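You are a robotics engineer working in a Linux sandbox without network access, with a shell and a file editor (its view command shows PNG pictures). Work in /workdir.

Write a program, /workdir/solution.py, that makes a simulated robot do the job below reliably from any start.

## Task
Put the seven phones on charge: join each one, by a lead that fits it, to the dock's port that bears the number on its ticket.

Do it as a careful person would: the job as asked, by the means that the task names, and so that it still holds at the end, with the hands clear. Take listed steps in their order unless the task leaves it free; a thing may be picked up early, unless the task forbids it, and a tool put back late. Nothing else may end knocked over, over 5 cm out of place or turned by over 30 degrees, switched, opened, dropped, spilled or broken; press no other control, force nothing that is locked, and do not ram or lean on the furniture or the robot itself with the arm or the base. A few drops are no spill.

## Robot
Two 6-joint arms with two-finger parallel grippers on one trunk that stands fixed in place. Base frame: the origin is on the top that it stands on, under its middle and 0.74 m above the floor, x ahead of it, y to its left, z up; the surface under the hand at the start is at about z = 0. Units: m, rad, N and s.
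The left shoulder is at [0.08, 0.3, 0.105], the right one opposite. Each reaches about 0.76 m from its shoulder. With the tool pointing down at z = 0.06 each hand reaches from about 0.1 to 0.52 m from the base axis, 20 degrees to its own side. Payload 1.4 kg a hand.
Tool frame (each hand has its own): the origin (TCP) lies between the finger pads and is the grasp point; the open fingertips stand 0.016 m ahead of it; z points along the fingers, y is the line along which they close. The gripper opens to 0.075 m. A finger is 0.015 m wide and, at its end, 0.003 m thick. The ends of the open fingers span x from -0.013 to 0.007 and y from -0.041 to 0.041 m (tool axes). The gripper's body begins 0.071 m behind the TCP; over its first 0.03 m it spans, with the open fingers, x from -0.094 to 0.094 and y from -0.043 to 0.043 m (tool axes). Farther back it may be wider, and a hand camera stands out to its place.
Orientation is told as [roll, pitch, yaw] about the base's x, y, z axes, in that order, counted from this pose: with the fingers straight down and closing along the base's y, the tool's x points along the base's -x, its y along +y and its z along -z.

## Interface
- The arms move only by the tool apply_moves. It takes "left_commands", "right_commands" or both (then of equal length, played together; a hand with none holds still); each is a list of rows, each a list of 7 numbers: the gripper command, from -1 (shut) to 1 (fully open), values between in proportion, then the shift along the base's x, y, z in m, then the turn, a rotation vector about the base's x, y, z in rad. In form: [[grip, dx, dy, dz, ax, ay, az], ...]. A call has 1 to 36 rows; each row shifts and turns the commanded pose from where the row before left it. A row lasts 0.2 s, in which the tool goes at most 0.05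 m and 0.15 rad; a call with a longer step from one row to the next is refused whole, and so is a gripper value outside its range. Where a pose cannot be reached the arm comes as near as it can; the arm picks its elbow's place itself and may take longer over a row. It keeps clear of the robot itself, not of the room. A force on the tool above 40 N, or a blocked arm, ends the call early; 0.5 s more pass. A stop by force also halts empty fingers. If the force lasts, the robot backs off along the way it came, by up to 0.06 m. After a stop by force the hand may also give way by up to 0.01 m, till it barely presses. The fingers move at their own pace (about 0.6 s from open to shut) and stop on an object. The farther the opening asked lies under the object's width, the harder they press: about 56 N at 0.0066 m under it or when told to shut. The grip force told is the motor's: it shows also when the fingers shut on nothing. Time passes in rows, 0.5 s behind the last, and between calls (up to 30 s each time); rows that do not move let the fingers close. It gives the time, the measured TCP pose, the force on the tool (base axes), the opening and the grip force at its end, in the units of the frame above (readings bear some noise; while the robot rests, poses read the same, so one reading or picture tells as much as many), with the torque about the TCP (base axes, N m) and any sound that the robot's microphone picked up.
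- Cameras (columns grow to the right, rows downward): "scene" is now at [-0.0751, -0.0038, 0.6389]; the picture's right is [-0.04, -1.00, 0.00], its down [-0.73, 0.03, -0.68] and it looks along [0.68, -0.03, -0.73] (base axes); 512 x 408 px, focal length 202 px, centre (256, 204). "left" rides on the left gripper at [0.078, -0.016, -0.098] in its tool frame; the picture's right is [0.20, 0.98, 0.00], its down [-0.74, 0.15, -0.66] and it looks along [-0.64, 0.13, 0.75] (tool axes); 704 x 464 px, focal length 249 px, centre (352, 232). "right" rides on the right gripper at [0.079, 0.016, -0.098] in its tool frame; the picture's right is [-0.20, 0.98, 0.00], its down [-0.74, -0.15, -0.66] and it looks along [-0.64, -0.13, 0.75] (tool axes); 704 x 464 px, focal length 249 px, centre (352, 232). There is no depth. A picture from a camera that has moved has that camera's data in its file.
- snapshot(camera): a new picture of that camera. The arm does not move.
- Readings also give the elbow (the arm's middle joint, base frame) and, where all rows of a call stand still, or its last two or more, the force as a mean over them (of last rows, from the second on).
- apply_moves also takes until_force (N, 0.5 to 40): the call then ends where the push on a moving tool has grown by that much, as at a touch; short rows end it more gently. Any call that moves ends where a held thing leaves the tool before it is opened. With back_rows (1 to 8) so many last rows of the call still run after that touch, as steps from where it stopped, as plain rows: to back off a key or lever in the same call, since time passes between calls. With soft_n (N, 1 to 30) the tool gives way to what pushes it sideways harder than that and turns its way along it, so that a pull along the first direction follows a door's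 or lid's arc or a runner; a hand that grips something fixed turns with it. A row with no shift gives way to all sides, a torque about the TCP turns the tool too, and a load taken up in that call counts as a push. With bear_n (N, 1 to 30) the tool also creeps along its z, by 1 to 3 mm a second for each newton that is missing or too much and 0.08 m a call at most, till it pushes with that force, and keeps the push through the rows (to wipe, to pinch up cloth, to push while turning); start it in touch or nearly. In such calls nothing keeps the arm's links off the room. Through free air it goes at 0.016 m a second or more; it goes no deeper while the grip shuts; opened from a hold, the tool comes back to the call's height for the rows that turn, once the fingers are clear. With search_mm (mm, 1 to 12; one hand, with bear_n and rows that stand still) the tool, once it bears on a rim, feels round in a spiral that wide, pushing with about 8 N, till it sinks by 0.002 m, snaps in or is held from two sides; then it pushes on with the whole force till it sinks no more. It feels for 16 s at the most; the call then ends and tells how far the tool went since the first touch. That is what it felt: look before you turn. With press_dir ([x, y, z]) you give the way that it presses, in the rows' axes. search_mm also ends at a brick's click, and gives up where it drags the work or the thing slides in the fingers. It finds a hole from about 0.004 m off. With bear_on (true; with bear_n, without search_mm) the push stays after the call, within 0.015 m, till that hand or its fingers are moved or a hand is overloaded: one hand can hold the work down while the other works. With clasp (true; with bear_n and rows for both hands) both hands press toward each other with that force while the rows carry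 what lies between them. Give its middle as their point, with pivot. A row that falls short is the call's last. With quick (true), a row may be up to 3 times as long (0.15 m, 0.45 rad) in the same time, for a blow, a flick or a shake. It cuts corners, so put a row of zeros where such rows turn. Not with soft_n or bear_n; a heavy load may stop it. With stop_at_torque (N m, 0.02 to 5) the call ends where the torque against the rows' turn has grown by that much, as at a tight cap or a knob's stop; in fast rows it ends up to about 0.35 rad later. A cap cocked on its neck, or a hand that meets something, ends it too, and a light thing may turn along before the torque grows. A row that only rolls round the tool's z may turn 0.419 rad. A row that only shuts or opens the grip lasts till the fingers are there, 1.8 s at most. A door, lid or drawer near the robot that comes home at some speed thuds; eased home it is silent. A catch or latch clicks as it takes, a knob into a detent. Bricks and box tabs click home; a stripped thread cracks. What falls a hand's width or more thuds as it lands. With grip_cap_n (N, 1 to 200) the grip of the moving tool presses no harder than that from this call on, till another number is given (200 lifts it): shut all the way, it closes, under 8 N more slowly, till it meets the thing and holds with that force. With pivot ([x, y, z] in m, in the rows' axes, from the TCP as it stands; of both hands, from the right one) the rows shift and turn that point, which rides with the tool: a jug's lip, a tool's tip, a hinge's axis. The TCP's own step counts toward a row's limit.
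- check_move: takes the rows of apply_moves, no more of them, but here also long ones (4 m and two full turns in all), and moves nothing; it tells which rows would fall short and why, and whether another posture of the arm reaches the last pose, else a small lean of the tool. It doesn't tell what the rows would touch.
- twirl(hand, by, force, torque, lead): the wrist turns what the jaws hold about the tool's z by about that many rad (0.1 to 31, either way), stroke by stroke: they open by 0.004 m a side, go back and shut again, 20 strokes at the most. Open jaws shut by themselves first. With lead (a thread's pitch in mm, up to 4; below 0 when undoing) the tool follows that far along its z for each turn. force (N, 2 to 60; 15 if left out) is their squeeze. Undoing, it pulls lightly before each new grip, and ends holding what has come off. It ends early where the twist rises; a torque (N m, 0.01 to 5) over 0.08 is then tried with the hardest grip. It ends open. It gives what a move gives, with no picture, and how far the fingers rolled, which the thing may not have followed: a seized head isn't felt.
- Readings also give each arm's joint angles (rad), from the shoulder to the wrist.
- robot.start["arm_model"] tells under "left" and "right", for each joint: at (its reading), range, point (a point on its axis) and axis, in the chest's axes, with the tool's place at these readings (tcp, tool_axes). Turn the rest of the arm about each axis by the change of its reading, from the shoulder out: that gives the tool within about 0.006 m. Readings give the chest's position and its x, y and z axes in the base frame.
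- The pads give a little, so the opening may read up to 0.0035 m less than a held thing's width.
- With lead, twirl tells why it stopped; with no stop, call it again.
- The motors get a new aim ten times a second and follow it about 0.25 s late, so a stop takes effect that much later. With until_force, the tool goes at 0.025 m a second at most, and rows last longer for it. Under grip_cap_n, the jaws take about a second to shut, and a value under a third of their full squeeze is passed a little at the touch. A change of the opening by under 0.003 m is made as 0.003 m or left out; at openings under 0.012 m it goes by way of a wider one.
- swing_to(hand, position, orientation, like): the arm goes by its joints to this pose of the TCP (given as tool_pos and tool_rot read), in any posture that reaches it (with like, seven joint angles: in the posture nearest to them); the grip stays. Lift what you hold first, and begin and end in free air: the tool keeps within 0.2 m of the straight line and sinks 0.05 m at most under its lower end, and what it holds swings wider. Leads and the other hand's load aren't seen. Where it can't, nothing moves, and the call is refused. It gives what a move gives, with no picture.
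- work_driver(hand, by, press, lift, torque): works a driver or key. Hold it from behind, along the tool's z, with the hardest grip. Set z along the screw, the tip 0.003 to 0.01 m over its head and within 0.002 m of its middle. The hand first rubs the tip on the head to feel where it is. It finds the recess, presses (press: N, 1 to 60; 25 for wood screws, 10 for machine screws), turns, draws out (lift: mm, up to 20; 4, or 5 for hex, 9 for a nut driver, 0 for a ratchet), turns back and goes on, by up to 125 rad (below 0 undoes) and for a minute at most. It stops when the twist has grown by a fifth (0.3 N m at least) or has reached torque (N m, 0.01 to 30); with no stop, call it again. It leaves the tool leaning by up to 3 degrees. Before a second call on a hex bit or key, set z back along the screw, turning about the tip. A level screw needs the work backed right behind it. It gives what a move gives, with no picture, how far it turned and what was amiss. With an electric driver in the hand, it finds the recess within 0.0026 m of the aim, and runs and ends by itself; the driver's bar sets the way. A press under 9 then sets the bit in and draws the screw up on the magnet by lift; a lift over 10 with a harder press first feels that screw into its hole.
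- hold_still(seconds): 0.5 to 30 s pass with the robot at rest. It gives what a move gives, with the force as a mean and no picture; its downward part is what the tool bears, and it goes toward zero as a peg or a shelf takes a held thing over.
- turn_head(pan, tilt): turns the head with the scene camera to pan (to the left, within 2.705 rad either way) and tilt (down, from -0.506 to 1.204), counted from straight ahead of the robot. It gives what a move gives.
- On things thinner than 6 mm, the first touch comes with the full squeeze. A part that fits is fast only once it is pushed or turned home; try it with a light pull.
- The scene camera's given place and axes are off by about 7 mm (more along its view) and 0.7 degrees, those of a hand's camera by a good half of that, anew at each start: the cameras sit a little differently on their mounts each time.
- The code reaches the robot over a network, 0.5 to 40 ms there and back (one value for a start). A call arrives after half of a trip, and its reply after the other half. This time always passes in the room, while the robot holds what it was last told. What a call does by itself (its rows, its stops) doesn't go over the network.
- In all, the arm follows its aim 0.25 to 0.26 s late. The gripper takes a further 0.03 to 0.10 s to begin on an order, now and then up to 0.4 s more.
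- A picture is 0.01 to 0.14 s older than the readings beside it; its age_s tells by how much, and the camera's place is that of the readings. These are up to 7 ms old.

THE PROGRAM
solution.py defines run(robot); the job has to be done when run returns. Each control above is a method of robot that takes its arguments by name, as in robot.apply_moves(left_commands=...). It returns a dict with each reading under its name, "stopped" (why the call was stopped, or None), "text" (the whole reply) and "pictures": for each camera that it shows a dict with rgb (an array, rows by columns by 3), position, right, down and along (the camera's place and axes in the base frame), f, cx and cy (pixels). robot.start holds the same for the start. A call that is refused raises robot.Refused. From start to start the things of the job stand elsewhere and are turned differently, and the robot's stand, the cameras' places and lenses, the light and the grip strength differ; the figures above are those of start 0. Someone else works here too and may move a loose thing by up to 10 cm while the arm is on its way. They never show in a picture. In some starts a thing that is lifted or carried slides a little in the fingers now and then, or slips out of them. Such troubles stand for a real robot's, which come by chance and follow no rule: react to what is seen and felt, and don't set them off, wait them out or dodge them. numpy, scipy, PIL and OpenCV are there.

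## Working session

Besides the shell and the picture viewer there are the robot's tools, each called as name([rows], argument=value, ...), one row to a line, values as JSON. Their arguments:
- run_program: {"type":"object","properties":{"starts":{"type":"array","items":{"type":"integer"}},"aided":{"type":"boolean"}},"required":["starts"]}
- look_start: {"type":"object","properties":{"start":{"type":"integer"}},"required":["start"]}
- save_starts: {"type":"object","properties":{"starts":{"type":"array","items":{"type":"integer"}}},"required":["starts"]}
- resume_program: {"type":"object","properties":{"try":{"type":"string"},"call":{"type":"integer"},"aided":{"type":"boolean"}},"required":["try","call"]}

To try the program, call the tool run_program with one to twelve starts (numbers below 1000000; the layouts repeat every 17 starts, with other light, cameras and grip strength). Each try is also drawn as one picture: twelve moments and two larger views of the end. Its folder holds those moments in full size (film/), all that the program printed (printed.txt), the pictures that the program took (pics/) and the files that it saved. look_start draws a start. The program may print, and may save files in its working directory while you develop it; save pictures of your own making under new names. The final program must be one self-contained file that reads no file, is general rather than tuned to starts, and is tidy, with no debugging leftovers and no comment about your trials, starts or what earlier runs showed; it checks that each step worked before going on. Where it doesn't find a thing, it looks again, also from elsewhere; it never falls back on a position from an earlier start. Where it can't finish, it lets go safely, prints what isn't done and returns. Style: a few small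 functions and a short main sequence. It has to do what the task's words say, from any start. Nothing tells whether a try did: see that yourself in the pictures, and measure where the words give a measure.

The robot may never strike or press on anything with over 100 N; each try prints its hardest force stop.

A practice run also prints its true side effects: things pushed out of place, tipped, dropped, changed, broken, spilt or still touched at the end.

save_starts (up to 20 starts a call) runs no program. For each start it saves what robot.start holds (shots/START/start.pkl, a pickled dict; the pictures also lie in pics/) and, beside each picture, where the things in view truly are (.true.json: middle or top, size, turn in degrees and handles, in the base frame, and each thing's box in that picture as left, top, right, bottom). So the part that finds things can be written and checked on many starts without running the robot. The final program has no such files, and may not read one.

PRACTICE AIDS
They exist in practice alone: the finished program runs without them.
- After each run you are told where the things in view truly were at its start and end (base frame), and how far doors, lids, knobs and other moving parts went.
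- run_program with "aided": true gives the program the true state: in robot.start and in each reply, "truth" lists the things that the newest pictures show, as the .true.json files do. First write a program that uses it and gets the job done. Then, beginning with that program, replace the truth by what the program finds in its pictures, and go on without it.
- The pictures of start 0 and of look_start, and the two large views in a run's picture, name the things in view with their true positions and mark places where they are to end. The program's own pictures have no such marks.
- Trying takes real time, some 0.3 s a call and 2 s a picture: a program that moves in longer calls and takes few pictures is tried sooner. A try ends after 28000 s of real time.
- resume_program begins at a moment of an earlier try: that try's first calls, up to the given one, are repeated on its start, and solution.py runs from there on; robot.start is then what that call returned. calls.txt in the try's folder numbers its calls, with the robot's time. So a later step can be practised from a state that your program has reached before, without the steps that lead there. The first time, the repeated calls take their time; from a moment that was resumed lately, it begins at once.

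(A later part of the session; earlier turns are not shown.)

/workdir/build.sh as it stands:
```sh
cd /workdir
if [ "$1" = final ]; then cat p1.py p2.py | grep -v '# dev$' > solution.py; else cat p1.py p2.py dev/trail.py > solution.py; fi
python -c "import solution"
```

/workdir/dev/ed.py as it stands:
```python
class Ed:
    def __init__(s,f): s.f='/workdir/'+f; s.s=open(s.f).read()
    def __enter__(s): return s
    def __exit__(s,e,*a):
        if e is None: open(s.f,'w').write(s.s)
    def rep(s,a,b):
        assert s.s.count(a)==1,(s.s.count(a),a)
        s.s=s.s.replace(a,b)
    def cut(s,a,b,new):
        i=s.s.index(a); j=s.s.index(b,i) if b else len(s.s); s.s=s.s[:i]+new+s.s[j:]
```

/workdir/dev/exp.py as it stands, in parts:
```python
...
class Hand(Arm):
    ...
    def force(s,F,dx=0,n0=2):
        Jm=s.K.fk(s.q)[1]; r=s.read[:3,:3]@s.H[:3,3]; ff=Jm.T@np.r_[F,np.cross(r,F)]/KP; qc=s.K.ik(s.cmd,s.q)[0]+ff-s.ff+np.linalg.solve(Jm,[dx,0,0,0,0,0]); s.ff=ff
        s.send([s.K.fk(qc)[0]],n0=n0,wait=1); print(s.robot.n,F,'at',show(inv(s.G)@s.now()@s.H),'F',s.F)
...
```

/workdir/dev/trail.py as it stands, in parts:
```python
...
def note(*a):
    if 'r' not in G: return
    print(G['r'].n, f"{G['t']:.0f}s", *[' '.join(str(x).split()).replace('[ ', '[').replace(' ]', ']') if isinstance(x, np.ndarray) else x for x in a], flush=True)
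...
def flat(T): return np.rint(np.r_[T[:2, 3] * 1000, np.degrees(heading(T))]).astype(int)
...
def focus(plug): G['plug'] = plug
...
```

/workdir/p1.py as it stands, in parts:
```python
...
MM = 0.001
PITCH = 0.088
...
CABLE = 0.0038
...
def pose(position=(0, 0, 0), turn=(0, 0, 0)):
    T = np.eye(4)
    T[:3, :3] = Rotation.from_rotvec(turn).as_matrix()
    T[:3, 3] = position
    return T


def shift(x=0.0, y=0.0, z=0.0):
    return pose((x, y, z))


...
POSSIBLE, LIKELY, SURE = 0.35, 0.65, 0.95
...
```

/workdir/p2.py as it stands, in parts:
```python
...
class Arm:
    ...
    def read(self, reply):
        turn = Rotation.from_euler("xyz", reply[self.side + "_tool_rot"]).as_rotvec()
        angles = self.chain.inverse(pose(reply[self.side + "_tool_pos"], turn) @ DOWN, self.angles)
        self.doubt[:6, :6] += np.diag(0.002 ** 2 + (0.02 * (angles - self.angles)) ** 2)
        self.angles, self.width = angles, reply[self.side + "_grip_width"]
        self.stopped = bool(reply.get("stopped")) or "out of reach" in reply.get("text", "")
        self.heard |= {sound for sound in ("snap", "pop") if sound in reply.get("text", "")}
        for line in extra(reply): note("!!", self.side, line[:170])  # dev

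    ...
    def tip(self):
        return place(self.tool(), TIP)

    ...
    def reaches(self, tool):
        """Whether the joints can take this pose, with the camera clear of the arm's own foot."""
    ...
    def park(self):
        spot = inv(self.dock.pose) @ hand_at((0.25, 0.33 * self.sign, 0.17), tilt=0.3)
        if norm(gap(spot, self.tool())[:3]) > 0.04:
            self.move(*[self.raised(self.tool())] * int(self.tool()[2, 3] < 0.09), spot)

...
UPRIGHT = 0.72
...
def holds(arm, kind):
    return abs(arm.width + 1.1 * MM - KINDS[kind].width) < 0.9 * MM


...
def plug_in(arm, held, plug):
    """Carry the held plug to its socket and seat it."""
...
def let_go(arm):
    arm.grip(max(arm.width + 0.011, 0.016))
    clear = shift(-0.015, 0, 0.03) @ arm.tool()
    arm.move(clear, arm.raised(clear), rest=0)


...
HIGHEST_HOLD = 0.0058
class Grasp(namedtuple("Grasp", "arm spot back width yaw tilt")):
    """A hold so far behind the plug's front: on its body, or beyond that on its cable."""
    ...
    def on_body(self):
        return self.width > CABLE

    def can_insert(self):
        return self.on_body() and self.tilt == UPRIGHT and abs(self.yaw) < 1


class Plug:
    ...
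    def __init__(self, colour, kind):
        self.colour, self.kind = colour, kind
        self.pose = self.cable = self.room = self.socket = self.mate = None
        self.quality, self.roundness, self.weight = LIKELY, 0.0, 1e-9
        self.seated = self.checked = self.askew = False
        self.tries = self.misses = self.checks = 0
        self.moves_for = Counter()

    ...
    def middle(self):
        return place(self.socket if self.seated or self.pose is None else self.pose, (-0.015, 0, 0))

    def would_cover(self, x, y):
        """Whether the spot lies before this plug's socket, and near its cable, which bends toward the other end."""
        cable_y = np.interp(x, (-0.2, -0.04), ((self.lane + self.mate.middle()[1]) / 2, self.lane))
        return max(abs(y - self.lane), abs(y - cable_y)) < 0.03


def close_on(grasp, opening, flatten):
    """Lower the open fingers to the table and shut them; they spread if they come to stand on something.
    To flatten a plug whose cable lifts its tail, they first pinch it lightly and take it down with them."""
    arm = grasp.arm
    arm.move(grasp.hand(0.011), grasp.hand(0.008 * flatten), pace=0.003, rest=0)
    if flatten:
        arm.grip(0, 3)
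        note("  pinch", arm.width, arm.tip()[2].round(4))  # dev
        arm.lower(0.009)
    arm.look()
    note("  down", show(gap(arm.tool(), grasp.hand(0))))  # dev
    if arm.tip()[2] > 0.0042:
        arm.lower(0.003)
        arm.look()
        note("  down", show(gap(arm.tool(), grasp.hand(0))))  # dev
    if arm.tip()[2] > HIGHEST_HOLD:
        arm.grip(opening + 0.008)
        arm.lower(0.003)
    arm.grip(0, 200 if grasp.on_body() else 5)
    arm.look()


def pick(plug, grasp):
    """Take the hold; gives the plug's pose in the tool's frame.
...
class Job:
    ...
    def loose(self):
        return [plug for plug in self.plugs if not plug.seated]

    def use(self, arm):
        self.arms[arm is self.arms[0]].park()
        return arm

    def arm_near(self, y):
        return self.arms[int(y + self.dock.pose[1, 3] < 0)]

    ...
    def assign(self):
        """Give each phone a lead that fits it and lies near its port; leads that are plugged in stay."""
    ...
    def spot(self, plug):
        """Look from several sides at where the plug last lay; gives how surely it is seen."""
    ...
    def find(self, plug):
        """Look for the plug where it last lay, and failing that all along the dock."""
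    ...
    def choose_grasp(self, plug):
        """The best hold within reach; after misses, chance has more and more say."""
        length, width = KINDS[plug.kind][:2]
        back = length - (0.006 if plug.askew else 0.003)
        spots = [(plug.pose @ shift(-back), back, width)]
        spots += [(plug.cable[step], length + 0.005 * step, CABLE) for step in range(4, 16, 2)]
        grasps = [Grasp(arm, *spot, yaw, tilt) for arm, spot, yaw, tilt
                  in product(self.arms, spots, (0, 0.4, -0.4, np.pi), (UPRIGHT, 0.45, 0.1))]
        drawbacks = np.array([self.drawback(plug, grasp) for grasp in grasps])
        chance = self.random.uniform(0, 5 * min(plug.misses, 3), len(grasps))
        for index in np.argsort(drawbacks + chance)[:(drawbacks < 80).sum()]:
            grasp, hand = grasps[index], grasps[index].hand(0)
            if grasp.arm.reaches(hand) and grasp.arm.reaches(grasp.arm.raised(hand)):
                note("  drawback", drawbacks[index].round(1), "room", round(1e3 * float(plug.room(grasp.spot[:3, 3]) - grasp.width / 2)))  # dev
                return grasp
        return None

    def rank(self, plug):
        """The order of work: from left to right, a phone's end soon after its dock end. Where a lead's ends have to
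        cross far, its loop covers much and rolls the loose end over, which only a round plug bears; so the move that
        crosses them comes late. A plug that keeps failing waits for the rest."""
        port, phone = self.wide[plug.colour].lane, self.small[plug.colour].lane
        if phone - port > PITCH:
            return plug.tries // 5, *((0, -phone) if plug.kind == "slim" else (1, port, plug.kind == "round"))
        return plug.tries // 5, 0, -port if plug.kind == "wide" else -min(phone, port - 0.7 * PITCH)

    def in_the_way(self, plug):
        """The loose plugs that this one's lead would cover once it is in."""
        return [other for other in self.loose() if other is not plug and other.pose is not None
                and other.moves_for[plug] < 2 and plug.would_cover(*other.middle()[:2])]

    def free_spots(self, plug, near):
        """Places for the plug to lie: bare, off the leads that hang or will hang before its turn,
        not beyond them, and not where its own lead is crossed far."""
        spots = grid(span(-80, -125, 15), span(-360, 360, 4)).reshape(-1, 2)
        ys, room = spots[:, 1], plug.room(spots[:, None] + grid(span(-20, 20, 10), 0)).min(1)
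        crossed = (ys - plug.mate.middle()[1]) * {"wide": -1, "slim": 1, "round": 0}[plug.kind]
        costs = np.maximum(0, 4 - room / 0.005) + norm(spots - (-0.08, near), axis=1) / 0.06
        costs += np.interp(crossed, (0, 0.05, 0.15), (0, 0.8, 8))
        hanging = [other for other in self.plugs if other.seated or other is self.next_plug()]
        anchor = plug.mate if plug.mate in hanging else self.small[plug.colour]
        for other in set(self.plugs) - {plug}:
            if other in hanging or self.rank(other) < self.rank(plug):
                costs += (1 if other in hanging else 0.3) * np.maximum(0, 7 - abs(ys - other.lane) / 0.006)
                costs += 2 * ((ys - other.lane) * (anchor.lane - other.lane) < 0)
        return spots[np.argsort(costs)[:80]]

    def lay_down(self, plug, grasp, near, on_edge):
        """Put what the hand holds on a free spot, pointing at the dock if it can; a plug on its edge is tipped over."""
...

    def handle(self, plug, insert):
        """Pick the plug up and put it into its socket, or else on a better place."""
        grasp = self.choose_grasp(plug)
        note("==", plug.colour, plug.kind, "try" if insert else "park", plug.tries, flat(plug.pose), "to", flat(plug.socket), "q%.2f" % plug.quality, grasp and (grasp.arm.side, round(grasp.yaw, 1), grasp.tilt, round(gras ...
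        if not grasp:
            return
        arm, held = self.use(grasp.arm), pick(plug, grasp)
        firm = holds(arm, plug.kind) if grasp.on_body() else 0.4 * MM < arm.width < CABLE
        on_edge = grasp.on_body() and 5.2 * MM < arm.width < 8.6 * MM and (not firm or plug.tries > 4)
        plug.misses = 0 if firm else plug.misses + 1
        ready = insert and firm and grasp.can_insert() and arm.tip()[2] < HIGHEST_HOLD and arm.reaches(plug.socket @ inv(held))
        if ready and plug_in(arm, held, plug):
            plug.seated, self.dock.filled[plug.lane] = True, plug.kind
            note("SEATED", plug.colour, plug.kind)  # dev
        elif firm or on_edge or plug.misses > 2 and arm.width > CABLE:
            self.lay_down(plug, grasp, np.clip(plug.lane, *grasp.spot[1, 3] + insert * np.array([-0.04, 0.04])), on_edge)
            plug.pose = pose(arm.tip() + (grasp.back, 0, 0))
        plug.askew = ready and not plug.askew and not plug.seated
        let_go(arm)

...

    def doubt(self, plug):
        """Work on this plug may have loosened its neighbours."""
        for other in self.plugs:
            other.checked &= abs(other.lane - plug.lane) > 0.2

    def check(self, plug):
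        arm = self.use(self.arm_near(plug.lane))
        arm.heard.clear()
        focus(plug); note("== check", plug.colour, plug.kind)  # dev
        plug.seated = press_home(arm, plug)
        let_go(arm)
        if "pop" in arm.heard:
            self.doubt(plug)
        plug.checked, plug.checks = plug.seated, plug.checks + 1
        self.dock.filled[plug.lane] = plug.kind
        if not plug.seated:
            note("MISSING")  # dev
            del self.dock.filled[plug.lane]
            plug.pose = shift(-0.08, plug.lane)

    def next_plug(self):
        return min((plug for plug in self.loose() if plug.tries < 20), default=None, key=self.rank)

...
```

```bash
cd /workdir; cp p2.py tmp/p2_025.py; cat tmp/dry.py; PYTHONPATH=dev python - <<'E'
from ed import Ed
with Ed('p2.py') as e:
    e.rep('''        self.angles, self.width = angles, reply[self.side + "_grip_width"]
''','''        self.angles, self.width, self.force = angles, reply[self.side + "_grip_width"], reply[self.side + "_wrist_force"]
''')
    e.rep('''    if arm.tip()[2] > 0.0042:
''','''    if arm.tip()[2] > 0.0042 and arm.force[2] < 7:
''')
    # yawed holds further forward
    e.rep('''        back = length - (0.006 if plug.askew else 0.003)
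        spots = [(plug.pose @ shift(-back), back, width)]
        spots += [(plug.cable[step], length + 0.005 * step, CABLE) for step in range(4, 16, 2)]
        grasps = [Grasp(arm, *spot, yaw, tilt) for arm, spot, yaw, tilt
                  in product(self.arms, spots, (0, 0.4, -0.4, np.pi), (UPRIGHT, 0.45, 0.1))]
''','''        grasps = []
        for arm, yaw, tilt in product(self.arms, (0, 0.4, -0.4, np.pi), (UPRIGHT, 0.45, 0.1)):
            back = length - (0.0055 if yaw or plug.askew else 0.003)
            grasps.append(Grasp(arm, plug.pose @ shift(-back), back, width, yaw, tilt))
            grasps += [Grasp(arm, plug.cable[step], length + 0.005 * step, CABLE, yaw, tilt) for step in range(4, 16, 2)]
''')
    e.cut('''    def rank(self, plug):''','''    def free_spots''','''    def rank(self, plug):
        """The order of work: from left to right, a phone's end soon after its dock end, and the middle leads last,
        so that no loose end slips under them. Where a lead's ends have to cross far, its loop covers much and rolls
        the loose end over, which only a round plug bears; so the move that crosses them comes late.
        A plug that keeps failing waits for the rest."""
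        port, phone = self.wide[plug.colour].lane, self.small[plug.colour].lane
        stage = plug.tries // 5, abs(port + phone) < 2 * PITCH
        if phone - port > PITCH:
            return stage + ((0, -phone) if plug.kind == "slim" else (1, port, plug.kind == "round"))
        return stage + (0, -port if plug.kind == "wide" else -min(phone, port - 0.7 * PITCH))

    def in_the_way(self, plug):
        return [other for other in self.loose()
                if other is not plug and other.pose is not None and other.moves_for[plug] < 2 and plug.would_cover(other)]

''')
    e.cut('''    def would_cover(self, x, y):''','''def close_on''','''    def would_cover(self, other):
        """Whether a loose plug lies before this one's socket and near its cable, which bends toward the other end,
        or has its own cable right under the socket."""
        x, y = other.middle()[:2]
        cable_y = np.interp(x, (-0.2, -0.04), ((self.lane + self.mate.middle()[1]) / 2, self.lane))
        return (max(abs(y - self.lane), abs(y - cable_y)) < 0.03
                or any(T[0, 3] > -0.06 and abs(T[1, 3] - self.lane) < 0.005 for T in other.cable))


''')
    e.rep('''        self.pose = self.cable = self.room = self.socket = self.mate = None
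''','''        self.pose = self.room = self.socket = self.mate = None
        self.cable = []
''')
    e.cut('''    def handle(self, plug, insert):''','''    def doubt(self''','''    def handle(self, plug, near, insert=False):
        """Pick the plug up and put it into its socket, or else on a free spot near that y."""
        grasp = self.choose_grasp(plug)
        focus(plug); note("==", plug.colour, plug.kind, "try" if insert else "park", plug.tries, flat(plug.pose), "to", flat(plug.socket), "q%.2f" % plug.quality, grasp and (grasp.arm.side, round(grasp.yaw, 1), grasp.tilt, round(grasp.back * 1000), grasp.on_body()))  # dev
        if not grasp:
            return
        arm, held = self.use(grasp.arm), pick(plug, grasp)
        firm = holds(arm, plug.kind) if grasp.on_body() else 0.4 * MM < arm.width < CABLE
        on_edge = grasp.on_body() and 5.2 * MM < arm.width < 8.6 * MM and (not firm or plug.tries > 4)
        plug.misses = 0 if firm else plug.misses + 1
        ready = insert and firm and grasp.can_insert() and arm.tip()[2] < HIGHEST_HOLD and arm.reaches(plug.socket @ inv(held))
        if ready and plug_in(arm, held, plug):
            plug.seated, self.dock.filled[plug.lane] = True, plug.kind
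            note("SEATED", plug.colour, plug.kind)  # dev
        elif firm or on_edge or plug.misses > 2 or not grasp.on_body() and arm.width < CABLE:
            self.lay_down(plug, grasp, near, on_edge)
            if arm.width > 0.4 * MM:
                plug.pose, plug.cable = pose(arm.tip() + (grasp.back, 0, 0)), []
        plug.askew = ready and not plug.askew and not plug.seated
        let_go(arm)
        if "pop" in arm.heard:
            arm.heard.clear()
            self.find_popped(plug, grasp.spot[1, 3])

    def put_aside(self, plug):
        """Lay a plug on the nearest free spot. Taking it across its other end would twist the lead, so that goes first."""
        mate, y, mate_y = plug.mate, plug.middle()[1], plug.mate.middle()[1]
        goal = self.free_spots(plug, y)[0, 1]
        if (y - mate_y) * (goal - mate_y) < 0 and not mate.seated and mate is not self.next_plug():
            if self.spot(mate) > LIKELY:
                self.handle(mate, goal + 0.04 * np.sign(goal - y))
            self.spot(plug)
        self.handle(plug, y)

    def connect(self, plug):
        """One step toward getting the plug in: clear its lane of another plug, or try it."""
        if blockers := self.in_the_way(plug):
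            if self.spot(blockers[0]) > LIKELY and blockers[0] in self.in_the_way(plug):
                self.put_aside(blockers[0])
            blockers[0].moves_for[plug] += 1
        elif self.find(plug):
            self.assign()
            if not self.in_the_way(plug):
                self.handle(plug, np.clip(plug.lane, *plug.middle()[1] + np.array([-0.04, 0.04])), insert=True)
                plug.tries += 1
        else:
            note("==", plug.colour, plug.kind, "notfound")  # dev
            plug.tries += 1
            if plug.checks:
                self.check(plug)
        self.doubt(plug)

    def find_popped(self, plug, y):
        """Work on this plug has pulled one out: feel for its other end, then for those nearest to that y."""
        seated = [other for other in self.plugs if other.seated and other is not plug]
        for other in sorted(seated, key=lambda other: (other is not plug.mate, abs(other.lane - y)))[:6]:
            self.check(other)
            if not other.seated:
                break

''')
E
bash build.sh
```

```text
"""plan-only dry run: surveyed poses from logs, ideal moves"""
import sys,re,glob; sys.path.insert(0,'dev')
from lg import *
class R: pass
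for d in sys.argv[1:]:
    L=[]
    with open(f'runs/{d}/log.pkl','rb') as f:
        for _ in range(24): L.append(pickle.load(f))
    st=L[0][2]
    for p in st['pictures'].values(): p['rgb']=cv2.imdecode(p['png'],1)[...,::-1]
    R.start=st; job=Job(R); job.dock.kinds=['slim','slim','round','slim','slim','round','slim']; job.ports=PORT_Y[[1,0,4,2,6,5,7]]
    for m in re.finditer(r'saw (\w+) (\w+) \[(.*?)\] (\S+) (\S+)',open(f'runs/{d}/printed.txt').read().split(' == ')[0]):
        p=(job.wide if m.group(2)=='wide' else job.small)[m.group(1)]; x,y,a=map(float,m.group(3).split())
        if float(m.group(5))>p.quality: p.quality=float(m.group(5)); p.pose=pose((x*MM,y*MM,0),(0,0,np.radians(a)))
    for c in ('grey','yellow'): job.small[c].roundness=50; job.small[c].weight=1
    job.assign(); out=[]
    nm=lambda p:p.colour[:4]+p.kind[0].upper()
    while p:=job.next_plug():
        if b:=job.in_the_way(p):
            b=b[0]; pts=np.vstack([place(o.pose,grid(span(5,-120,5),0,0))[:,:2] for o in job.loose() if o is not b and o.pose is not None])
            b.room=lambda q:(cdist(q.reshape(-1,2),pts).min(1)-.004).reshape(q.shape[:-1])
            s=job.free_spots(b,b.middle()[1])[0]; out.append('%s(%d>%d,%d)'%(nm(b),b.middle()[1]*1e3,s[1]*1e3,s[0]*1e3)); b.pose=shift(s[0]+.025,s[1]); b.moves_for[p]+=1
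        else: p.seated=True; out.append(nm(p)[:2]+nm(p)[-1])
    print(d,*out)
```

```bash
cd /workdir; PYTHONPATH=dev python - <<'E'
from ed import Ed
with Ed('p2.py') as e:
    e.rep('''        if "pop" in arm.heard:
            arm.heard.clear()
            self.find_popped''','''        if "pop" in arm.heard:
            self.find_popped''')
    e.rep('''        self.arms[arm is self.arms[0]].park()
        return arm''','''        self.arms[arm is self.arms[0]].park()
        arm.heard.clear()
        return arm''')
    e.rep('''        arm = self.use(self.arm_near(plug.lane))
        arm.heard.clear()
''','''        arm = self.use(self.arm_near(plug.lane))
''')
    e.rep('''        """Work on this plug has pulled one out: feel for its other end, then for those nearest to that y."""
        seated = [other for other in self.plugs if other.seated and other is not plug]
        for other in sorted(seated, key=lambda other: (other is not plug.mate, abs(other.lane - y)))[:6]:''','''        """Work on this plug has pulled one out: feel for the ends of its lead, then for those nearest to that y."""
        seated = [other for other in self.plugs if other.seated]
        for other in sorted(seated, key=lambda other: (other.colour != plug.colour, abs(other.lane - y)))[:6]:''')
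E
bash build.sh; python tmp/dry.py $(ls runs | grep 025_) 024_start20 024_start25 024_start32 022_start12 022_start16
```

```text
025_start18 whitS(303>348,-125) whW redS(217>176,-80) reW redS(176>264,-80) whS reS blS yeW yeR greeS(-299>-352,-80) grW grS blW blW blS grW grR
025_start19 whW reW whS reS blS yeW yeR greeS(-303>-352,-80) grW grS blW greyW(105>92,-80) blW blS grW grR
025_start23 whW reW redS(157>132,-80) whS reS blacW(-66>-52,-80) blS yeW yeR greeS(-300>-352,-80) grW grS blW blW blS grW grR
025_start28 whW reW redS(181>56,-110) whS reS blS yeW yeR grW grS blW greyW(122>56,-110) blW blS grW grR
025_start34 whW whitS(215>264,-80) reW redS(160>132,-80) whS reS blS yeW yeR greeS(-296>-352,-80) grW grS blW greyW(104>52,-125) blW blS grW grR
025_start38 whW whitS(227>264,-80) reW redS(178>132,-80) whS reS blacW(-71>8,-80) blS yeW yeR greeS(-283>-352,-80) grW grS blW blW blS grW grR
025_start39 whW reW redS(174>264,-80) whS reS blacW(-87>-56,-80) blS yeW yeR greeS(-329>-352,-80) grW grS blW greyW(107>92,-125) blW blS grW grR
025_start41 whW reW redS(166>132,-80) whS reS blacW(-73>28,-125) blS yeW yeR greeS(-309>-352,-80) grW grS blW blW blS grW grR
025_start43 whW greyW(204>116,-80) reW greyR(163>88,-80) whS reS blacW(-80>-52,-80) yellW(-81>-164,-80) blS yellR(-132>-188,-80) yeW yeR greeS(-292>-268,-110) grW grS blW greyW(116>64,-80) blW blS grW grR
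025_start44 whW whitS(225>264,-80) reW whS reS blS yeW yeR greeS(-280>-264,-80) grW grS blW blW greyR(29>88,-95) blS grW grR
025_start47 whW reW greyW(151>120,-110) whS reS blacW(-66>40,-110) blS yeW yeR grW grS blW greyW(120>64,-80) greyR(115>88,-80) blW blS grW grR
025_start48 whW reW whS reS blacW(-87>36,-80) blS yeW yeR greeS(-303>-352,-80) grW grS blW greyW(132>72,-95) blW blS grW grR
024_start20 whitS(282>264,-80) whW reW whS reS blacW(-72>28,-95) blS yeW yeR greeS(-305>-352,-80) grW grS blW greyW(103>64,-125) blW blS grW grR
024_start25 whW reW whS reS blacW(-78>-44,-80) blS yeW yeR greeS(-331>-352,-80) grW grS blW blW blS grW grR
024_start32 whW reW redS(166>132,-80) whS reS blS yeW yeR greeS(-297>-352,-80) grW grS blW greyW(105>92,-80) blW blS grW grR
022_start12 reW redS(199>264,-80) whW reS whS blS yeW yeR greeS(-307>-352,-80) grW grS blW blW greyR(1>68,-80) blS grW grR
022_start16 whW whitS(228>352,-80) reW redS(187>264,-80) whS reS blS yeW yeR greeS(-304>-352,-80) grW grS blW blW blS grW grR
```

```bash
cd /workdir; sed -i 's/^BUDGET = .*/BUDGET = 1800/' dev/trail.py; bash build.sh
```

```text
(no output)
```

run_program(starts=[51,52,53,54,55,58,60,62,63,64,65,67], aided=true)

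```text
start 51: the program ran to its end; ended at 1864 s after 1288 calls; force stops 0; side effects: none; picture: runs/026_start51/film.png
truly, at the start (base frame, m): white dock lead middle [0.201, 0.233, 0.002]; white wide plug middle [0.306, 0.244, 0.004], turned -95.0 degrees; white slim plug middle [0.303, 0.205, 0.004], turned -95.0 degrees; red dock lead middle [0.295, 0.15, 0.002]; red wide plug middle [0.392, 0.191, 0.004], turned -75.0 degrees; red slim plug middle [0.402, 0.152, 0.004], turned -78.0 degrees; grey dock lead middle [0.301, 0.078, 0.002]; grey wide plug middle [0.402, 0.095, 0.004], turned -88.0 degrees; grey round plug middle [0.409, 0.058, 0.005], turned -96.0 degrees; blue dock lead middle [0.285, -0.004, 0.003]; blue wide plug middle [0.389, 0.017, 0.004], turned -90.0 degrees; blue slim plug middle [0.39, -0.023, 0.004], turned -90.0 degrees; black dock lead middle [0.235, -0.04, 0.002]; black wide plug middle [0.336, -0.009, 0.004], turned -84.0 degrees; black slim plug middle [0.341, -0.049, 0.004], turned -84.0 degrees; yellow dock lead middle [0.279, -0.236, 0.003]
truly, at the end (base frame, m): white dock lead middle [0.346, 0.234, 0.024]; white wide plug middle [0.45, 0.298, 0.022], turned -90.0 degrees; white slim plug middle [0.437, 0.166, 0.064], turned -90.0 degrees; red dock lead middle [0.347, 0.221, 0.026]; red wide plug middle [0.45, 0.21, 0.022], turned -90.0 degrees; red slim plug middle [0.437, 0.254, 0.064], turned -90.0 degrees; grey dock lead middle [0.36, 0.012, 0.025]; grey wide plug middle [0.45, -0.054, 0.022], turned -90.0 degrees; grey round plug middle [0.439, 0.078, 0.066], turned -90.0 degrees; blue dock lead middle [0.415, 0.006, 0.028]; blue wide plug middle [0.45, 0.122, 0.022], turned -90.0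 degrees; blue slim plug middle [0.435, -0.01, 0.064], turned -91.0 degrees; black dock lead middle [0.423, -0.101, 0.024]; black wide plug middle [0.45, -0.23, 0.022], turned -90.0 degrees; black slim plug middle [0.454, 0.052, 0.008], turned -90.0 degrees; yellow dock lead middle [0.366, -0.138, 0.024]

start 52: the program ran to its end; ended at 2066 s after 1500 calls; force stops 0; side effects: none; picture: runs/026_start52/film.png
truly, at the start (base frame, m): white dock lead middle [0.325, 0.306, 0.002]; white wide plug middle [0.426, 0.275, 0.004], turned -119.0 degrees; white slim plug middle [0.408, 0.239, 0.004], turned -119.0 degrees; red dock lead middle [0.308, 0.2, 0.002]; red wide plug middle [0.413, 0.195, 0.004], turned -104.0 degrees; red slim plug middle [0.404, 0.156, 0.004], turned -104.0 degrees; grey dock lead middle [0.24, -0.051, 0.002]; grey wide plug middle [0.321, 0.018, 0.004], turned -61.0 degrees; blue dock lead middle [0.333, -0.101, 0.003]; blue wide plug middle [0.409, -0.028, 0.004], turned -62.0 degrees; blue slim plug middle [0.429, -0.063, 0.004], turned -62.0 degrees; black dock lead middle [0.238, -0.138, 0.002]; black wide plug middle [0.342, -0.116, 0.004], turned -89.0 degrees; black slim plug middle [0.343, -0.156, 0.004], turned -89.0 degrees; yellow dock lead middle [0.318, -0.208, 0.002]; yellow wide plug middle [0.424, -0.214, 0.004], turned -104.0 degrees
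truly, at the end (base frame, m): white dock lead middle [0.349, 0.173, 0.026]; white wide plug middle [0.449, 0.248, 0.022], turned -90.0 degrees; red dock lead middle [0.348, 0.18, 0.025]; red wide plug middle [0.45, 0.16, 0.022], turned -90.0 degrees; red slim plug middle [0.437, 0.204, 0.065], turned -90.0 degrees; grey dock lead middle [0.381, -0.161, 0.052]; grey wide plug middle [0.449, -0.105, 0.023], turned -87.0 degrees; grey round plug middle [0.417, -0.111, 0.006], turned -156.0 degrees; blue dock lead middle [0.332, -0.122, 0.012]; blue wide plug middle [0.438, -0.162, 0.004], turned 177.0 degrees; blue slim plug middle [0.335, 0.021, 0.007], turned -53.0 degrees; black dock lead middle [0.354, -0.206, 0.037]; black wide plug middle [0.447, -0.277, 0.022], turned -102.0 degrees; black slim plug middle [0.364, -0.248, 0.018], turned 42.0 degrees; yellow dock lead middle [0.346, -0.198, 0.038]; yellow wide plug middle [0.344, -0.259, 0.008], turned 131.0 degrees

start 53: the program ran to its end; ended at 1212 s after 963 calls; force stops 0; side effects: none; picture: runs/026_start53/film.png
truly, at the start (base frame, m): white dock lead middle [0.251, 0.224, 0.003]; white wide plug middle [0.334, 0.286, 0.004], turned -64.0 degrees; white slim plug middle [0.355, 0.252, 0.004], turned -68.0 degrees; red dock lead middle [0.244, 0.172, 0.003]; red wide plug middle [0.349, 0.177, 0.004], turned -96.0 degrees; red slim plug middle [0.346, 0.138, 0.004], turned -99.0 degrees; grey dock lead middle [0.318, 0.073, 0.002]; grey wide plug middle [0.421, 0.096, 0.004], turned -89.0 degrees; grey round plug middle [0.424, 0.056, 0.005], turned -89.0 degrees; blue dock lead middle [0.265, -0.01, 0.002]; blue wide plug middle [0.364, 0.027, 0.004], turned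 -80.0 degrees; blue slim plug middle [0.372, -0.012, 0.004], turned -81.0 degrees; black dock lead middle [0.328, 0.023, 0.007]; black wide plug middle [0.423, -0.017, 0.004], turned -123.0 degrees; black slim plug middle [0.402, -0.051, 0.004], turned -123.0 degrees; yellow dock lead middle [0.28, -0.131, 0.002]
truly, at the end (base frame, m): white dock lead middle [0.348, 0.241, 0.025]; white wide plug middle [0.45, 0.298, 0.022], turned -90.0 degrees; red dock lead middle [0.347, 0.22, 0.028]; red wide plug middle [0.449, 0.21, 0.022], turned -90.0 degrees; red slim plug middle [0.437, 0.254, 0.064], turned -90.0 degrees; grey dock lead middle [0.36, 0.014, 0.027]; grey wide plug middle [0.45, -0.054, 0.022], turned -90.0 degrees; grey round plug middle [0.439, 0.078, 0.066], turned -90.0 degrees; blue dock lead middle [0.348, 0.057, 0.022]; blue wide plug middle [0.45, 0.122, 0.022], turned -90.0 degrees; blue slim plug middle [0.437, -0.01, 0.064], turned -90.0 degrees; black dock lead middle [0.361, -0.171, 0.032]; black wide plug middle [0.45, -0.23, 0.022], turned -90.0 degrees; black slim plug middle [0.437, -0.098, 0.064], turned -90.0 degrees; yellow dock lead middle [0.343, -0.161, 0.023]; yellow wide plug middle [0.45, -0.142, 0.022], turned -90.0 degrees

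start 54: the program ran to its end; ended at 1111 s after 944 calls; force stops 0; side effects: none; picture: runs/026_start54/film.png
truly, at the start (base frame, m): white dock lead middle [0.27, 0.379, 0.002]; white wide plug middle [0.374, 0.356, 0.004], turned -114.0 degrees; white slim plug middle [0.359, 0.319, 0.004], turned -114.0 degrees; red dock lead middle [0.219, 0.219, 0.002]; red wide plug middle [0.325, 0.226, 0.004], turned -97.0 degrees; red slim plug middle [0.321, 0.186, 0.004], turned -97.0 degrees; grey dock lead middle [0.31, 0.159, 0.002]; grey wide plug middle [0.416, 0.138, 0.004], turned -128.0 degrees; grey round plug middle [0.393, 0.105, 0.005], turned -128.0 degrees; blue dock lead middle [0.317, 0.012, 0.002]; blue wide plug middle [0.417, 0.049, 0.004], turned -80.0 degrees; black dock lead middle [0.305, -0.046, 0.002]; black wide plug middle [0.41, -0.033, 0.004], turned -92.0 degrees; black slim plug middle [0.408, -0.073, 0.004], turned -96.0 degrees; yellow dock lead middle [0.254, -0.146, 0.002]; yellow wide plug middle [0.352, -0.107, 0.004], turned -80.0 degrees
truly, at the end (base frame, m): white dock lead middle [0.346, 0.284, 0.025]; white wide plug middle [0.45, 0.348, 0.022], turned -90.0 degrees; red dock lead middle [0.346, 0.278, 0.025]; red wide plug middle [0.45, 0.26, 0.022], turned -90.0 degrees; red slim plug middle [0.437, 0.304, 0.064], turned -90.0 degrees; grey dock lead middle [0.362, 0.069, 0.027]; grey wide plug middle [0.45, -0.004, 0.022], turned -90.0 degrees; grey round plug middle [0.439, 0.128, 0.067], turned -90.0 degrees; blue dock lead middle [0.348, 0.109, 0.02]; blue wide plug middle [0.45, 0.172, 0.022], turned -90.0 degrees; blue slim plug middle [0.437, 0.04, 0.064], turned -90.0 degrees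; black dock lead middle [0.356, -0.117, 0.032]; black wide plug middle [0.45, -0.18, 0.022], turned -90.0 degrees; black slim plug middle [0.437, -0.048, 0.064], turned -90.0 degrees; yellow dock lead middle [0.344, -0.111, 0.022]; yellow wide plug middle [0.45, -0.092, 0.022], turned -90.0 degrees

start 55: the program ran to its end; ended at 1117 s after 939 calls; force stops 0; side effects: none; picture: runs/026_start55/film.png
truly, at the start (base frame, m): white dock lead middle [0.202, 0.233, 0.002]; white wide plug middle [0.305, 0.257, 0.004], turned -88.0 degrees; white slim plug middle [0.307, 0.218, 0.004], turned -88.0 degrees; red dock lead middle [0.315, 0.184, 0.002]; red wide plug middle [0.418, 0.209, 0.004], turned -87.0 degrees; red slim plug middle [0.421, 0.169, 0.004], turned -87.0 degrees; grey dock lead middle [0.293, 0.089, 0.002]; grey wide plug middle [0.399, 0.087, 0.004], turned -102.0 degrees; grey round plug middle [0.393, 0.048, 0.005], turned -102.0 degrees; blue dock lead middle [0.273, -0.058, 0.004]; blue wide plug middle [0.346, 0.02, 0.004], turned -56.0 degrees; black dock lead middle [0.309, -0.062, 0.002]; black wide plug middle [0.413, -0.086, 0.004], turned -114.0 degrees; black slim plug middle [0.397, -0.122, 0.004], turned -111.0 degrees; yellow dock lead middle [0.236, -0.228, 0.002]; yellow wide plug middle [0.323, -0.168, 0.004], turned -66.0 degrees
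truly, at the end (base frame, m): white dock lead middle [0.346, 0.234, 0.024]; white wide plug middle [0.45, 0.298, 0.022], turned -90.0 degrees; red dock lead middle [0.347, 0.221, 0.025]; red wide plug middle [0.45, 0.21, 0.022], turned -90.0 degrees; red slim plug middle [0.437, 0.254, 0.064], turned -90.0 degrees; grey dock lead middle [0.362, 0.018, 0.028]; grey wide plug middle [0.45, -0.054, 0.022], turned -90.0 degrees; grey round plug middle [0.439, 0.078, 0.066], turned -90.0 degrees; blue dock lead middle [0.348, 0.058, 0.02]; blue wide plug middle [0.45, 0.122, 0.022], turned -90.0 degrees; blue slim plug middle [0.437, -0.01, 0.064], turned -90.0 degrees; black dock lead middle [0.355, -0.167, 0.032]; black wide plug middle [0.45, -0.23, 0.022], turned -90.0 degrees; black slim plug middle [0.437, -0.098, 0.065], turned -90.0 degrees; yellow dock lead middle [0.344, -0.16, 0.022]; yellow wide plug middle [0.45, -0.142, 0.022], turned -90.0 degrees

start 58: the program ran to its end; ended at 1885 s after 1579 calls; force stops 0; side effects: none; picture: runs/026_start58/film.png
truly, at the start (base frame, m): white dock lead middle [0.26, 0.204, 0.002]; white wide plug middle [0.359, 0.244, 0.004], turned -79.0 degrees; white slim plug middle [0.367, 0.204, 0.004], turned -79.0 degrees; red dock lead middle [0.273, 0.106, 0.002]; red wide plug middle [0.371, 0.148, 0.004], turned -75.0 degrees; red slim plug middle [0.378, 0.108, 0.004], turned -78.0 degrees; grey dock lead middle [0.252, 0.033, 0.002]; grey wide plug middle [0.354, 0.034, 0.004], turned -98.0 degrees; blue dock lead middle [0.292, -0.1, 0.002]; blue wide plug middle [0.385, -0.049, 0.004], turned -72.0 degrees; blue slim plug middle [0.398, -0.087, 0.004], turned -73.0 degrees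; black dock lead middle [0.318, -0.192, 0.002]; black wide plug middle [0.404, -0.131, 0.004], turned -66.0 degrees; black slim plug middle [0.421, -0.167, 0.004], turned -66.0 degrees; yellow dock lead middle [0.26, -0.283, 0.003]; yellow wide plug middle [0.359, -0.243, 0.004], turned -78.0 degrees
truly, at the end (base frame, m): white dock lead middle [0.345, 0.186, 0.023]; white wide plug middle [0.45, 0.248, 0.022], turned -90.0 degrees; white slim plug middle [0.437, 0.117, 0.064], turned -93.0 degrees; red dock lead middle [0.346, 0.177, 0.025]; red wide plug middle [0.45, 0.16, 0.022], turned -90.0 degrees; red slim plug middle [0.437, 0.204, 0.064], turned -90.0 degrees; grey dock lead middle [0.364, -0.033, 0.022]; grey wide plug middle [0.449, -0.103, 0.022], turned -92.0 degrees; grey round plug middle [0.439, 0.028, 0.067], turned -90.0 degrees; blue dock lead middle [0.329, 0.036, 0.01]; blue wide plug middle [0.449, 0.072, 0.022], turned -90.0 degrees; blue slim plug middle [0.378, -0.004, 0.007], turned 8.0 degrees; black dock lead middle [0.357, -0.213, 0.026]; black wide plug middle [0.45, -0.28, 0.022], turned -90.0 degrees; black slim plug middle [0.437, -0.148, 0.064], turned -90.0 degrees; yellow dock lead middle [0.351, -0.225, 0.016]

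start 60: the program ran to its end; ended at 1819 s after 1417 calls; force stops 0; side effects: none; picture: runs/026_start60/film.png
truly, at the start (base frame, m): white dock lead middle [0.246, 0.172, 0.002]; white wide plug middle [0.349, 0.201, 0.004], turned -86.0 degrees; white slim plug middle [0.352, 0.161, 0.004], turned -86.0 degrees; red dock lead middle [0.254, 0.093, 0.002]; red wide plug middle [0.359, 0.078, 0.004], turned -109.0 degrees; red slim plug middle [0.346, 0.039, 0.004], turned -110.0 degrees; grey dock lead middle [0.32, 0.095, 0.003]; grey wide plug middle [0.426, 0.092, 0.004], turned -104.0 degrees; grey round plug middle [0.419, 0.052, 0.005], turned -101.0 degrees; blue dock lead middle [0.255, -0.084, 0.002]; blue wide plug middle [0.36, -0.096, 0.004], turned -108.0 degrees; blue slim plug middle [0.349, -0.134, 0.004], turned -108.0 degrees; black dock lead middle [0.324, -0.244, 0.003]; black wide plug middle [0.411, -0.189, 0.004], turned -72.0 degrees; black slim plug middle [0.431, -0.225, 0.004], turned -73.0 degrees; yellow dock lead middle [0.233, -0.206, 0.002]
truly, at the end (base frame, m): white dock lead middle [0.346, 0.134, 0.024]; white wide plug middle [0.45, 0.198, 0.022], turned -90.0 degrees; white slim plug middle [0.437, 0.066, 0.064], turned -90.0 degrees; red dock lead middle [0.347, 0.123, 0.025]; red wide plug middle [0.45, 0.11, 0.022], turned -90.0 degrees; red slim plug middle [0.437, 0.154, 0.064], turned -90.0 degrees; grey dock lead middle [0.361, -0.085, 0.026]; grey wide plug middle [0.45, -0.154, 0.022], turned -90.0 degrees; grey round plug middle [0.439, -0.022, 0.066], turned -90.0 degrees; blue dock lead middle [0.348, -0.042, 0.021]; blue wide plug middle [0.449, 0.022, 0.022], turned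 -90.0 degrees; blue slim plug middle [0.437, -0.11, 0.064], turned -90.0 degrees; black dock lead middle [0.357, -0.268, 0.027]; black wide plug middle [0.449, -0.33, 0.022], turned -90.0 degrees; black slim plug middle [0.437, -0.198, 0.064], turned -90.0 degrees; yellow dock lead middle [0.332, -0.268, 0.019]

start 62: the program ran to its end; ended at 1610 s after 1264 calls; force stops 0; side effects: none; picture: runs/026_start62/film.png
truly, at the start (base frame, m): white dock lead middle [0.278, 0.266, 0.002]; white wide plug middle [0.383, 0.289, 0.004], turned -87.0 degrees; white slim plug middle [0.382, 0.248, 0.004], turned -92.0 degrees; red dock lead middle [0.32, 0.207, 0.002]; red wide plug middle [0.428, 0.209, 0.004], turned -99.0 degrees; red slim plug middle [0.417, 0.171, 0.004], turned -99.0 degrees; grey dock lead middle [0.281, 0.116, 0.002]; grey wide plug middle [0.387, 0.11, 0.004], turned -105.0 degrees; grey round plug middle [0.379, 0.07, 0.005], turned -105.0 degrees; blue dock lead middle [0.252, -0.018, 0.003]; blue wide plug middle [0.358, -0.003, 0.004], turned -92.0 degrees; blue slim plug middle [0.355, -0.041, 0.004], turned -94.0 degrees; black dock lead middle [0.325, -0.045, 0.002]; black wide plug middle [0.43, -0.062, 0.004], turned -113.0 degrees; black slim plug middle [0.416, -0.1, 0.004], turned -111.0 degrees; yellow dock lead middle [0.253, -0.15, 0.002]
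truly, at the end (base frame, m): white dock lead middle [0.346, 0.233, 0.025]; white wide plug middle [0.449, 0.298, 0.022], turned -90.0 degrees; red dock lead middle [0.346, 0.225, 0.025]; red wide plug middle [0.45, 0.21, 0.022], turned -90.0 degrees; red slim plug middle [0.437, 0.254, 0.065], turned -90.0 degrees; grey dock lead middle [0.359, 0.011, 0.026]; grey wide plug middle [0.45, -0.054, 0.022], turned -90.0 degrees; grey round plug middle [0.439, 0.078, 0.066], turned -90.0 degrees; blue dock lead middle [0.347, 0.05, 0.027]; blue wide plug middle [0.45, 0.122, 0.022], turned -90.0 degrees; blue slim plug middle [0.437, -0.01, 0.064], turned -90.0 degrees; black dock lead middle [0.366, -0.135, 0.029]; black wide plug middle [0.45, -0.23, 0.022], turned -90.0 degrees; black slim plug middle [0.437, -0.098, 0.064], turned -90.0 degrees; yellow dock lead middle [0.352, -0.138, 0.026]; yellow wide plug middle [0.449, -0.142, 0.022], turned -91.0 degrees

start 63: the program ran to its end; ended at 1828 s after 1468 calls; force stops 0; side effects: none; picture: runs/026_start63/film.png
truly, at the start (base frame, m): white dock lead middle [0.178, 0.137, 0.002]; white wide plug middle [0.282, 0.159, 0.004], turned -89.0 degrees; red dock lead middle [0.322, 0.258, 0.002]; red wide plug middle [0.42, 0.22, 0.004], turned -123.0 degrees; red slim plug middle [0.399, 0.185, 0.004], turned -123.0 degrees; grey dock lead middle [0.251, 0.019, 0.002]; grey wide plug middle [0.356, 0.032, 0.004], turned -94.0 degrees; blue dock lead middle [0.32, 0.012, 0.006]; blue wide plug middle [0.424, 0.019, 0.004], turned -97.0 degrees; blue slim plug middle [0.42, -0.021, 0.004], turned -97.0 degrees; black dock lead middle [0.257, -0.057, 0.002]; black wide plug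 middle [0.363, -0.058, 0.004], turned -102.0 degrees; black slim plug middle [0.356, -0.098, 0.004], turned -102.0 degrees; yellow dock lead middle [0.283, -0.228, 0.002]; yellow wide plug middle [0.382, -0.189, 0.004], turned -80.0 degrees; yellow round plug middle [0.391, -0.228, 0.005], turned -80.0 degrees
truly, at the end (base frame, m): white dock lead middle [0.346, 0.234, 0.025]; white wide plug middle [0.45, 0.298, 0.022], turned -90.0 degrees; red dock lead middle [0.346, 0.227, 0.025]; red wide plug middle [0.449, 0.21, 0.022], turned -90.0 degrees; red slim plug middle [0.437, 0.254, 0.064], turned -90.0 degrees; grey dock lead middle [0.373, 0.025, 0.023]; grey wide plug middle [0.45, -0.054, 0.022], turned -90.0 degrees; grey round plug middle [0.439, 0.078, 0.067], turned -89.0 degrees; blue dock lead middle [0.349, 0.059, 0.023]; blue wide plug middle [0.45, 0.122, 0.022], turned -90.0 degrees; blue slim plug middle [0.437, -0.01, 0.065], turned -90.0 degrees; black dock lead middle [0.355, -0.166, 0.032]; black wide plug middle [0.45, -0.23, 0.022], turned -90.0 degrees; black slim plug middle [0.437, -0.098, 0.064], turned -90.0 degrees; yellow dock lead middle [0.344, -0.159, 0.022]; yellow wide plug middle [0.45, -0.142, 0.022], turned -90.0 degrees

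start 64: the program ran to its end; ended at 1225 s after 974 calls; force stops 0; side effects: none; picture: runs/026_start64/film.png
truly, at the start (base frame, m): white dock lead middle [0.257, 0.336, 0.003]; white wide plug middle [0.354, 0.379, 0.004], turned -81.0 degrees; white slim plug middle [0.363, 0.339, 0.004], turned -78.0 degrees; red dock lead middle [0.241, 0.313, 0.004]; red wide plug middle [0.346, 0.294, 0.004], turned -112.0 degrees; red slim plug middle [0.33, 0.256, 0.004], turned -108.0 degrees; grey dock lead middle [0.325, 0.189, 0.002]; grey wide plug middle [0.415, 0.244, 0.004], turned -69.0 degrees; grey round plug middle [0.431, 0.208, 0.005], turned -69.0 degrees; blue dock lead middle [0.263, 0.044, 0.003]; blue wide plug middle [0.358, 0.095, 0.004], turned -73.0 degrees; black dock lead middle [0.267, 0.016, 0.005]; black wide plug middle [0.372, 0.008, 0.004], turned -105.0 degrees; yellow dock lead middle [0.295, -0.123, 0.002]; yellow wide plug middle [0.387, -0.07, 0.004], turned -71.0 degrees; yellow round plug middle [0.402, -0.107, 0.005], turned -71.0 degrees
truly, at the end (base frame, m): white dock lead middle [0.347, 0.333, 0.023]; white wide plug middle [0.45, 0.398, 0.022], turned -90.0 degrees; white slim plug middle [0.437, 0.266, 0.064], turned -90.0 degrees; red dock lead middle [0.347, 0.339, 0.025]; red wide plug middle [0.45, 0.31, 0.022], turned -90.0 degrees; red slim plug middle [0.437, 0.354, 0.065], turned -90.0 degrees; grey dock lead middle [0.359, 0.112, 0.025]; grey wide plug middle [0.45, 0.046, 0.022], turned -90.0 degrees; grey round plug middle [0.439, 0.178, 0.066], turned -90.0 degrees; blue dock lead middle [0.416, 0.11, 0.02]; blue wide plug middle [0.449, 0.222, 0.022], turned 90.0 degrees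; black dock lead middle [0.395, -0.03, 0.027]; black wide plug middle [0.45, -0.13, 0.022], turned -90.0 degrees; black slim plug middle [0.437, 0.002, 0.065], turned -90.0 degrees; yellow dock lead middle [0.35, -0.052, 0.018]; yellow wide plug middle [0.45, -0.042, 0.022], turned -90.0 degrees

start 65: the program ran to its end; ended at 1364 s after 1150 calls; force stops 0; side effects: none; picture: runs/026_start65/film.png
truly, at the start (base frame, m): white dock lead middle [0.263, 0.324, 0.002]; white wide plug middle [0.368, 0.308, 0.004], turned -110.0 degrees; white slim plug middle [0.355, 0.27, 0.004], turned -110.0 degrees; red dock lead middle [0.208, 0.172, 0.003]; red wide plug middle [0.309, 0.214, 0.004], turned -78.0 degrees; grey dock lead middle [0.32, 0.169, 0.002]; grey wide plug middle [0.426, 0.17, 0.004], turned -100.0 degrees; grey round plug middle [0.421, 0.13, 0.005], turned -99.0 degrees; blue dock lead middle [0.259, -0.018, 0.002]; blue wide plug middle [0.345, 0.043, 0.004], turned -65.0 degrees; black dock lead middle [0.3, -0.101, 0.002]; black wide plug middle [0.39, -0.045, 0.004], turned -69.0 degrees; black slim plug middle [0.405, -0.082, 0.004], turned -69.0 degrees; yellow dock lead middle [0.318, -0.192, 0.003]; yellow wide plug middle [0.39, -0.126, 0.004], turned -69.0 degrees; yellow round plug middle [0.43, -0.16, 0.005], turned -69.0 degrees
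truly, at the end (base frame, m): white dock lead middle [0.346, 0.283, 0.024]; white wide plug middle [0.45, 0.348, 0.022], turned -90.0 degrees; red dock lead middle [0.347, 0.272, 0.025]; red wide plug middle [0.45, 0.26, 0.022], turned -90.0 degrees; red slim plug middle [0.437, 0.304, 0.064], turned -90.0 degrees; grey dock lead middle [0.362, 0.066, 0.028]; grey wide plug middle [0.45, -0.004, 0.022], turned -90.0 degrees; grey round plug middle [0.439, 0.128, 0.067], turned -90.0 degrees; blue dock lead middle [0.348, 0.108, 0.021]; blue wide plug middle [0.45, 0.172, 0.022], turned -90.0 degrees; blue slim plug middle [0.437, 0.04, 0.064], turned -90.0 degrees; black dock lead middle [0.357, -0.115, 0.027]; black wide plug middle [0.45, -0.18, 0.022], turned -90.0 degrees; black slim plug middle [0.437, -0.048, 0.064], turned -90.0 degrees; yellow dock lead middle [0.354, -0.138, 0.018]; yellow wide plug middle [0.45, -0.092, 0.022], turned -90.0 degrees

start 67: the program ran to its end; ended at 1291 s after 1046 calls; force stops 0; side effects: none; picture: runs/026_start67/film.png
truly, at the start (base frame, m): white dock lead middle [0.249, 0.28, 0.002]; white wide plug middle [0.351, 0.251, 0.004], turned -117.0 degrees; white slim plug middle [0.333, 0.215, 0.004], turned -117.0 degrees; red dock lead middle [0.321, 0.197, 0.002]; red wide plug middle [0.427, 0.209, 0.004], turned -122.0 degrees; red slim plug middle [0.406, 0.175, 0.004], turned -122.0 degrees; grey dock lead middle [0.305, 0.053, 0.002]; grey wide plug middle [0.403, 0.08, 0.004], turned -76.0 degrees; grey round plug middle [0.415, 0.041, 0.005], turned -76.0 degrees; blue dock lead middle [0.243, 0.013, 0.002]; blue wide plug middle [0.35, 0.028, 0.004], turned -87.0 degrees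; blue slim plug middle [0.344, -0.005, 0.004], turned -90.0 degrees; black dock lead middle [0.304, -0.05, 0.003]; black wide plug middle [0.414, -0.059, 0.004], turned -100.0 degrees; black slim plug middle [0.397, -0.094, 0.004], turned -102.0 degrees; yellow dock lead middle [0.317, -0.112, 0.002]
truly, at the end (base frame, m): white dock lead middle [0.346, 0.237, 0.027]; white wide plug middle [0.45, 0.298, 0.022], turned -90.0 degrees; white slim plug middle [0.437, 0.166, 0.064], turned -90.0 degrees; red dock lead middle [0.35, 0.22, 0.028]; red wide plug middle [0.449, 0.21, 0.022], turned -90.0 degrees; red slim plug middle [0.437, 0.254, 0.064], turned -90.0 degrees; grey dock lead middle [0.363, 0.017, 0.029]; grey wide plug middle [0.449, -0.054, 0.022], turned -90.0 degrees; grey round plug middle [0.439, 0.078, 0.067], turned -90.0 degrees; blue dock lead middle [0.348, 0.057, 0.021]; blue wide plug middle [0.45, 0.122, 0.022], turned -90.0 degrees; blue slim plug middle [0.437, -0.01, 0.064], turned -90.0 degrees; black dock lead middle [0.355, -0.166, 0.031]; black wide plug middle [0.45, -0.23, 0.022], turned -90.0 degrees; black slim plug middle [0.437, -0.098, 0.064], turned -90.0 degrees; yellow dock lead middle [0.344, -0.159, 0.022]
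```

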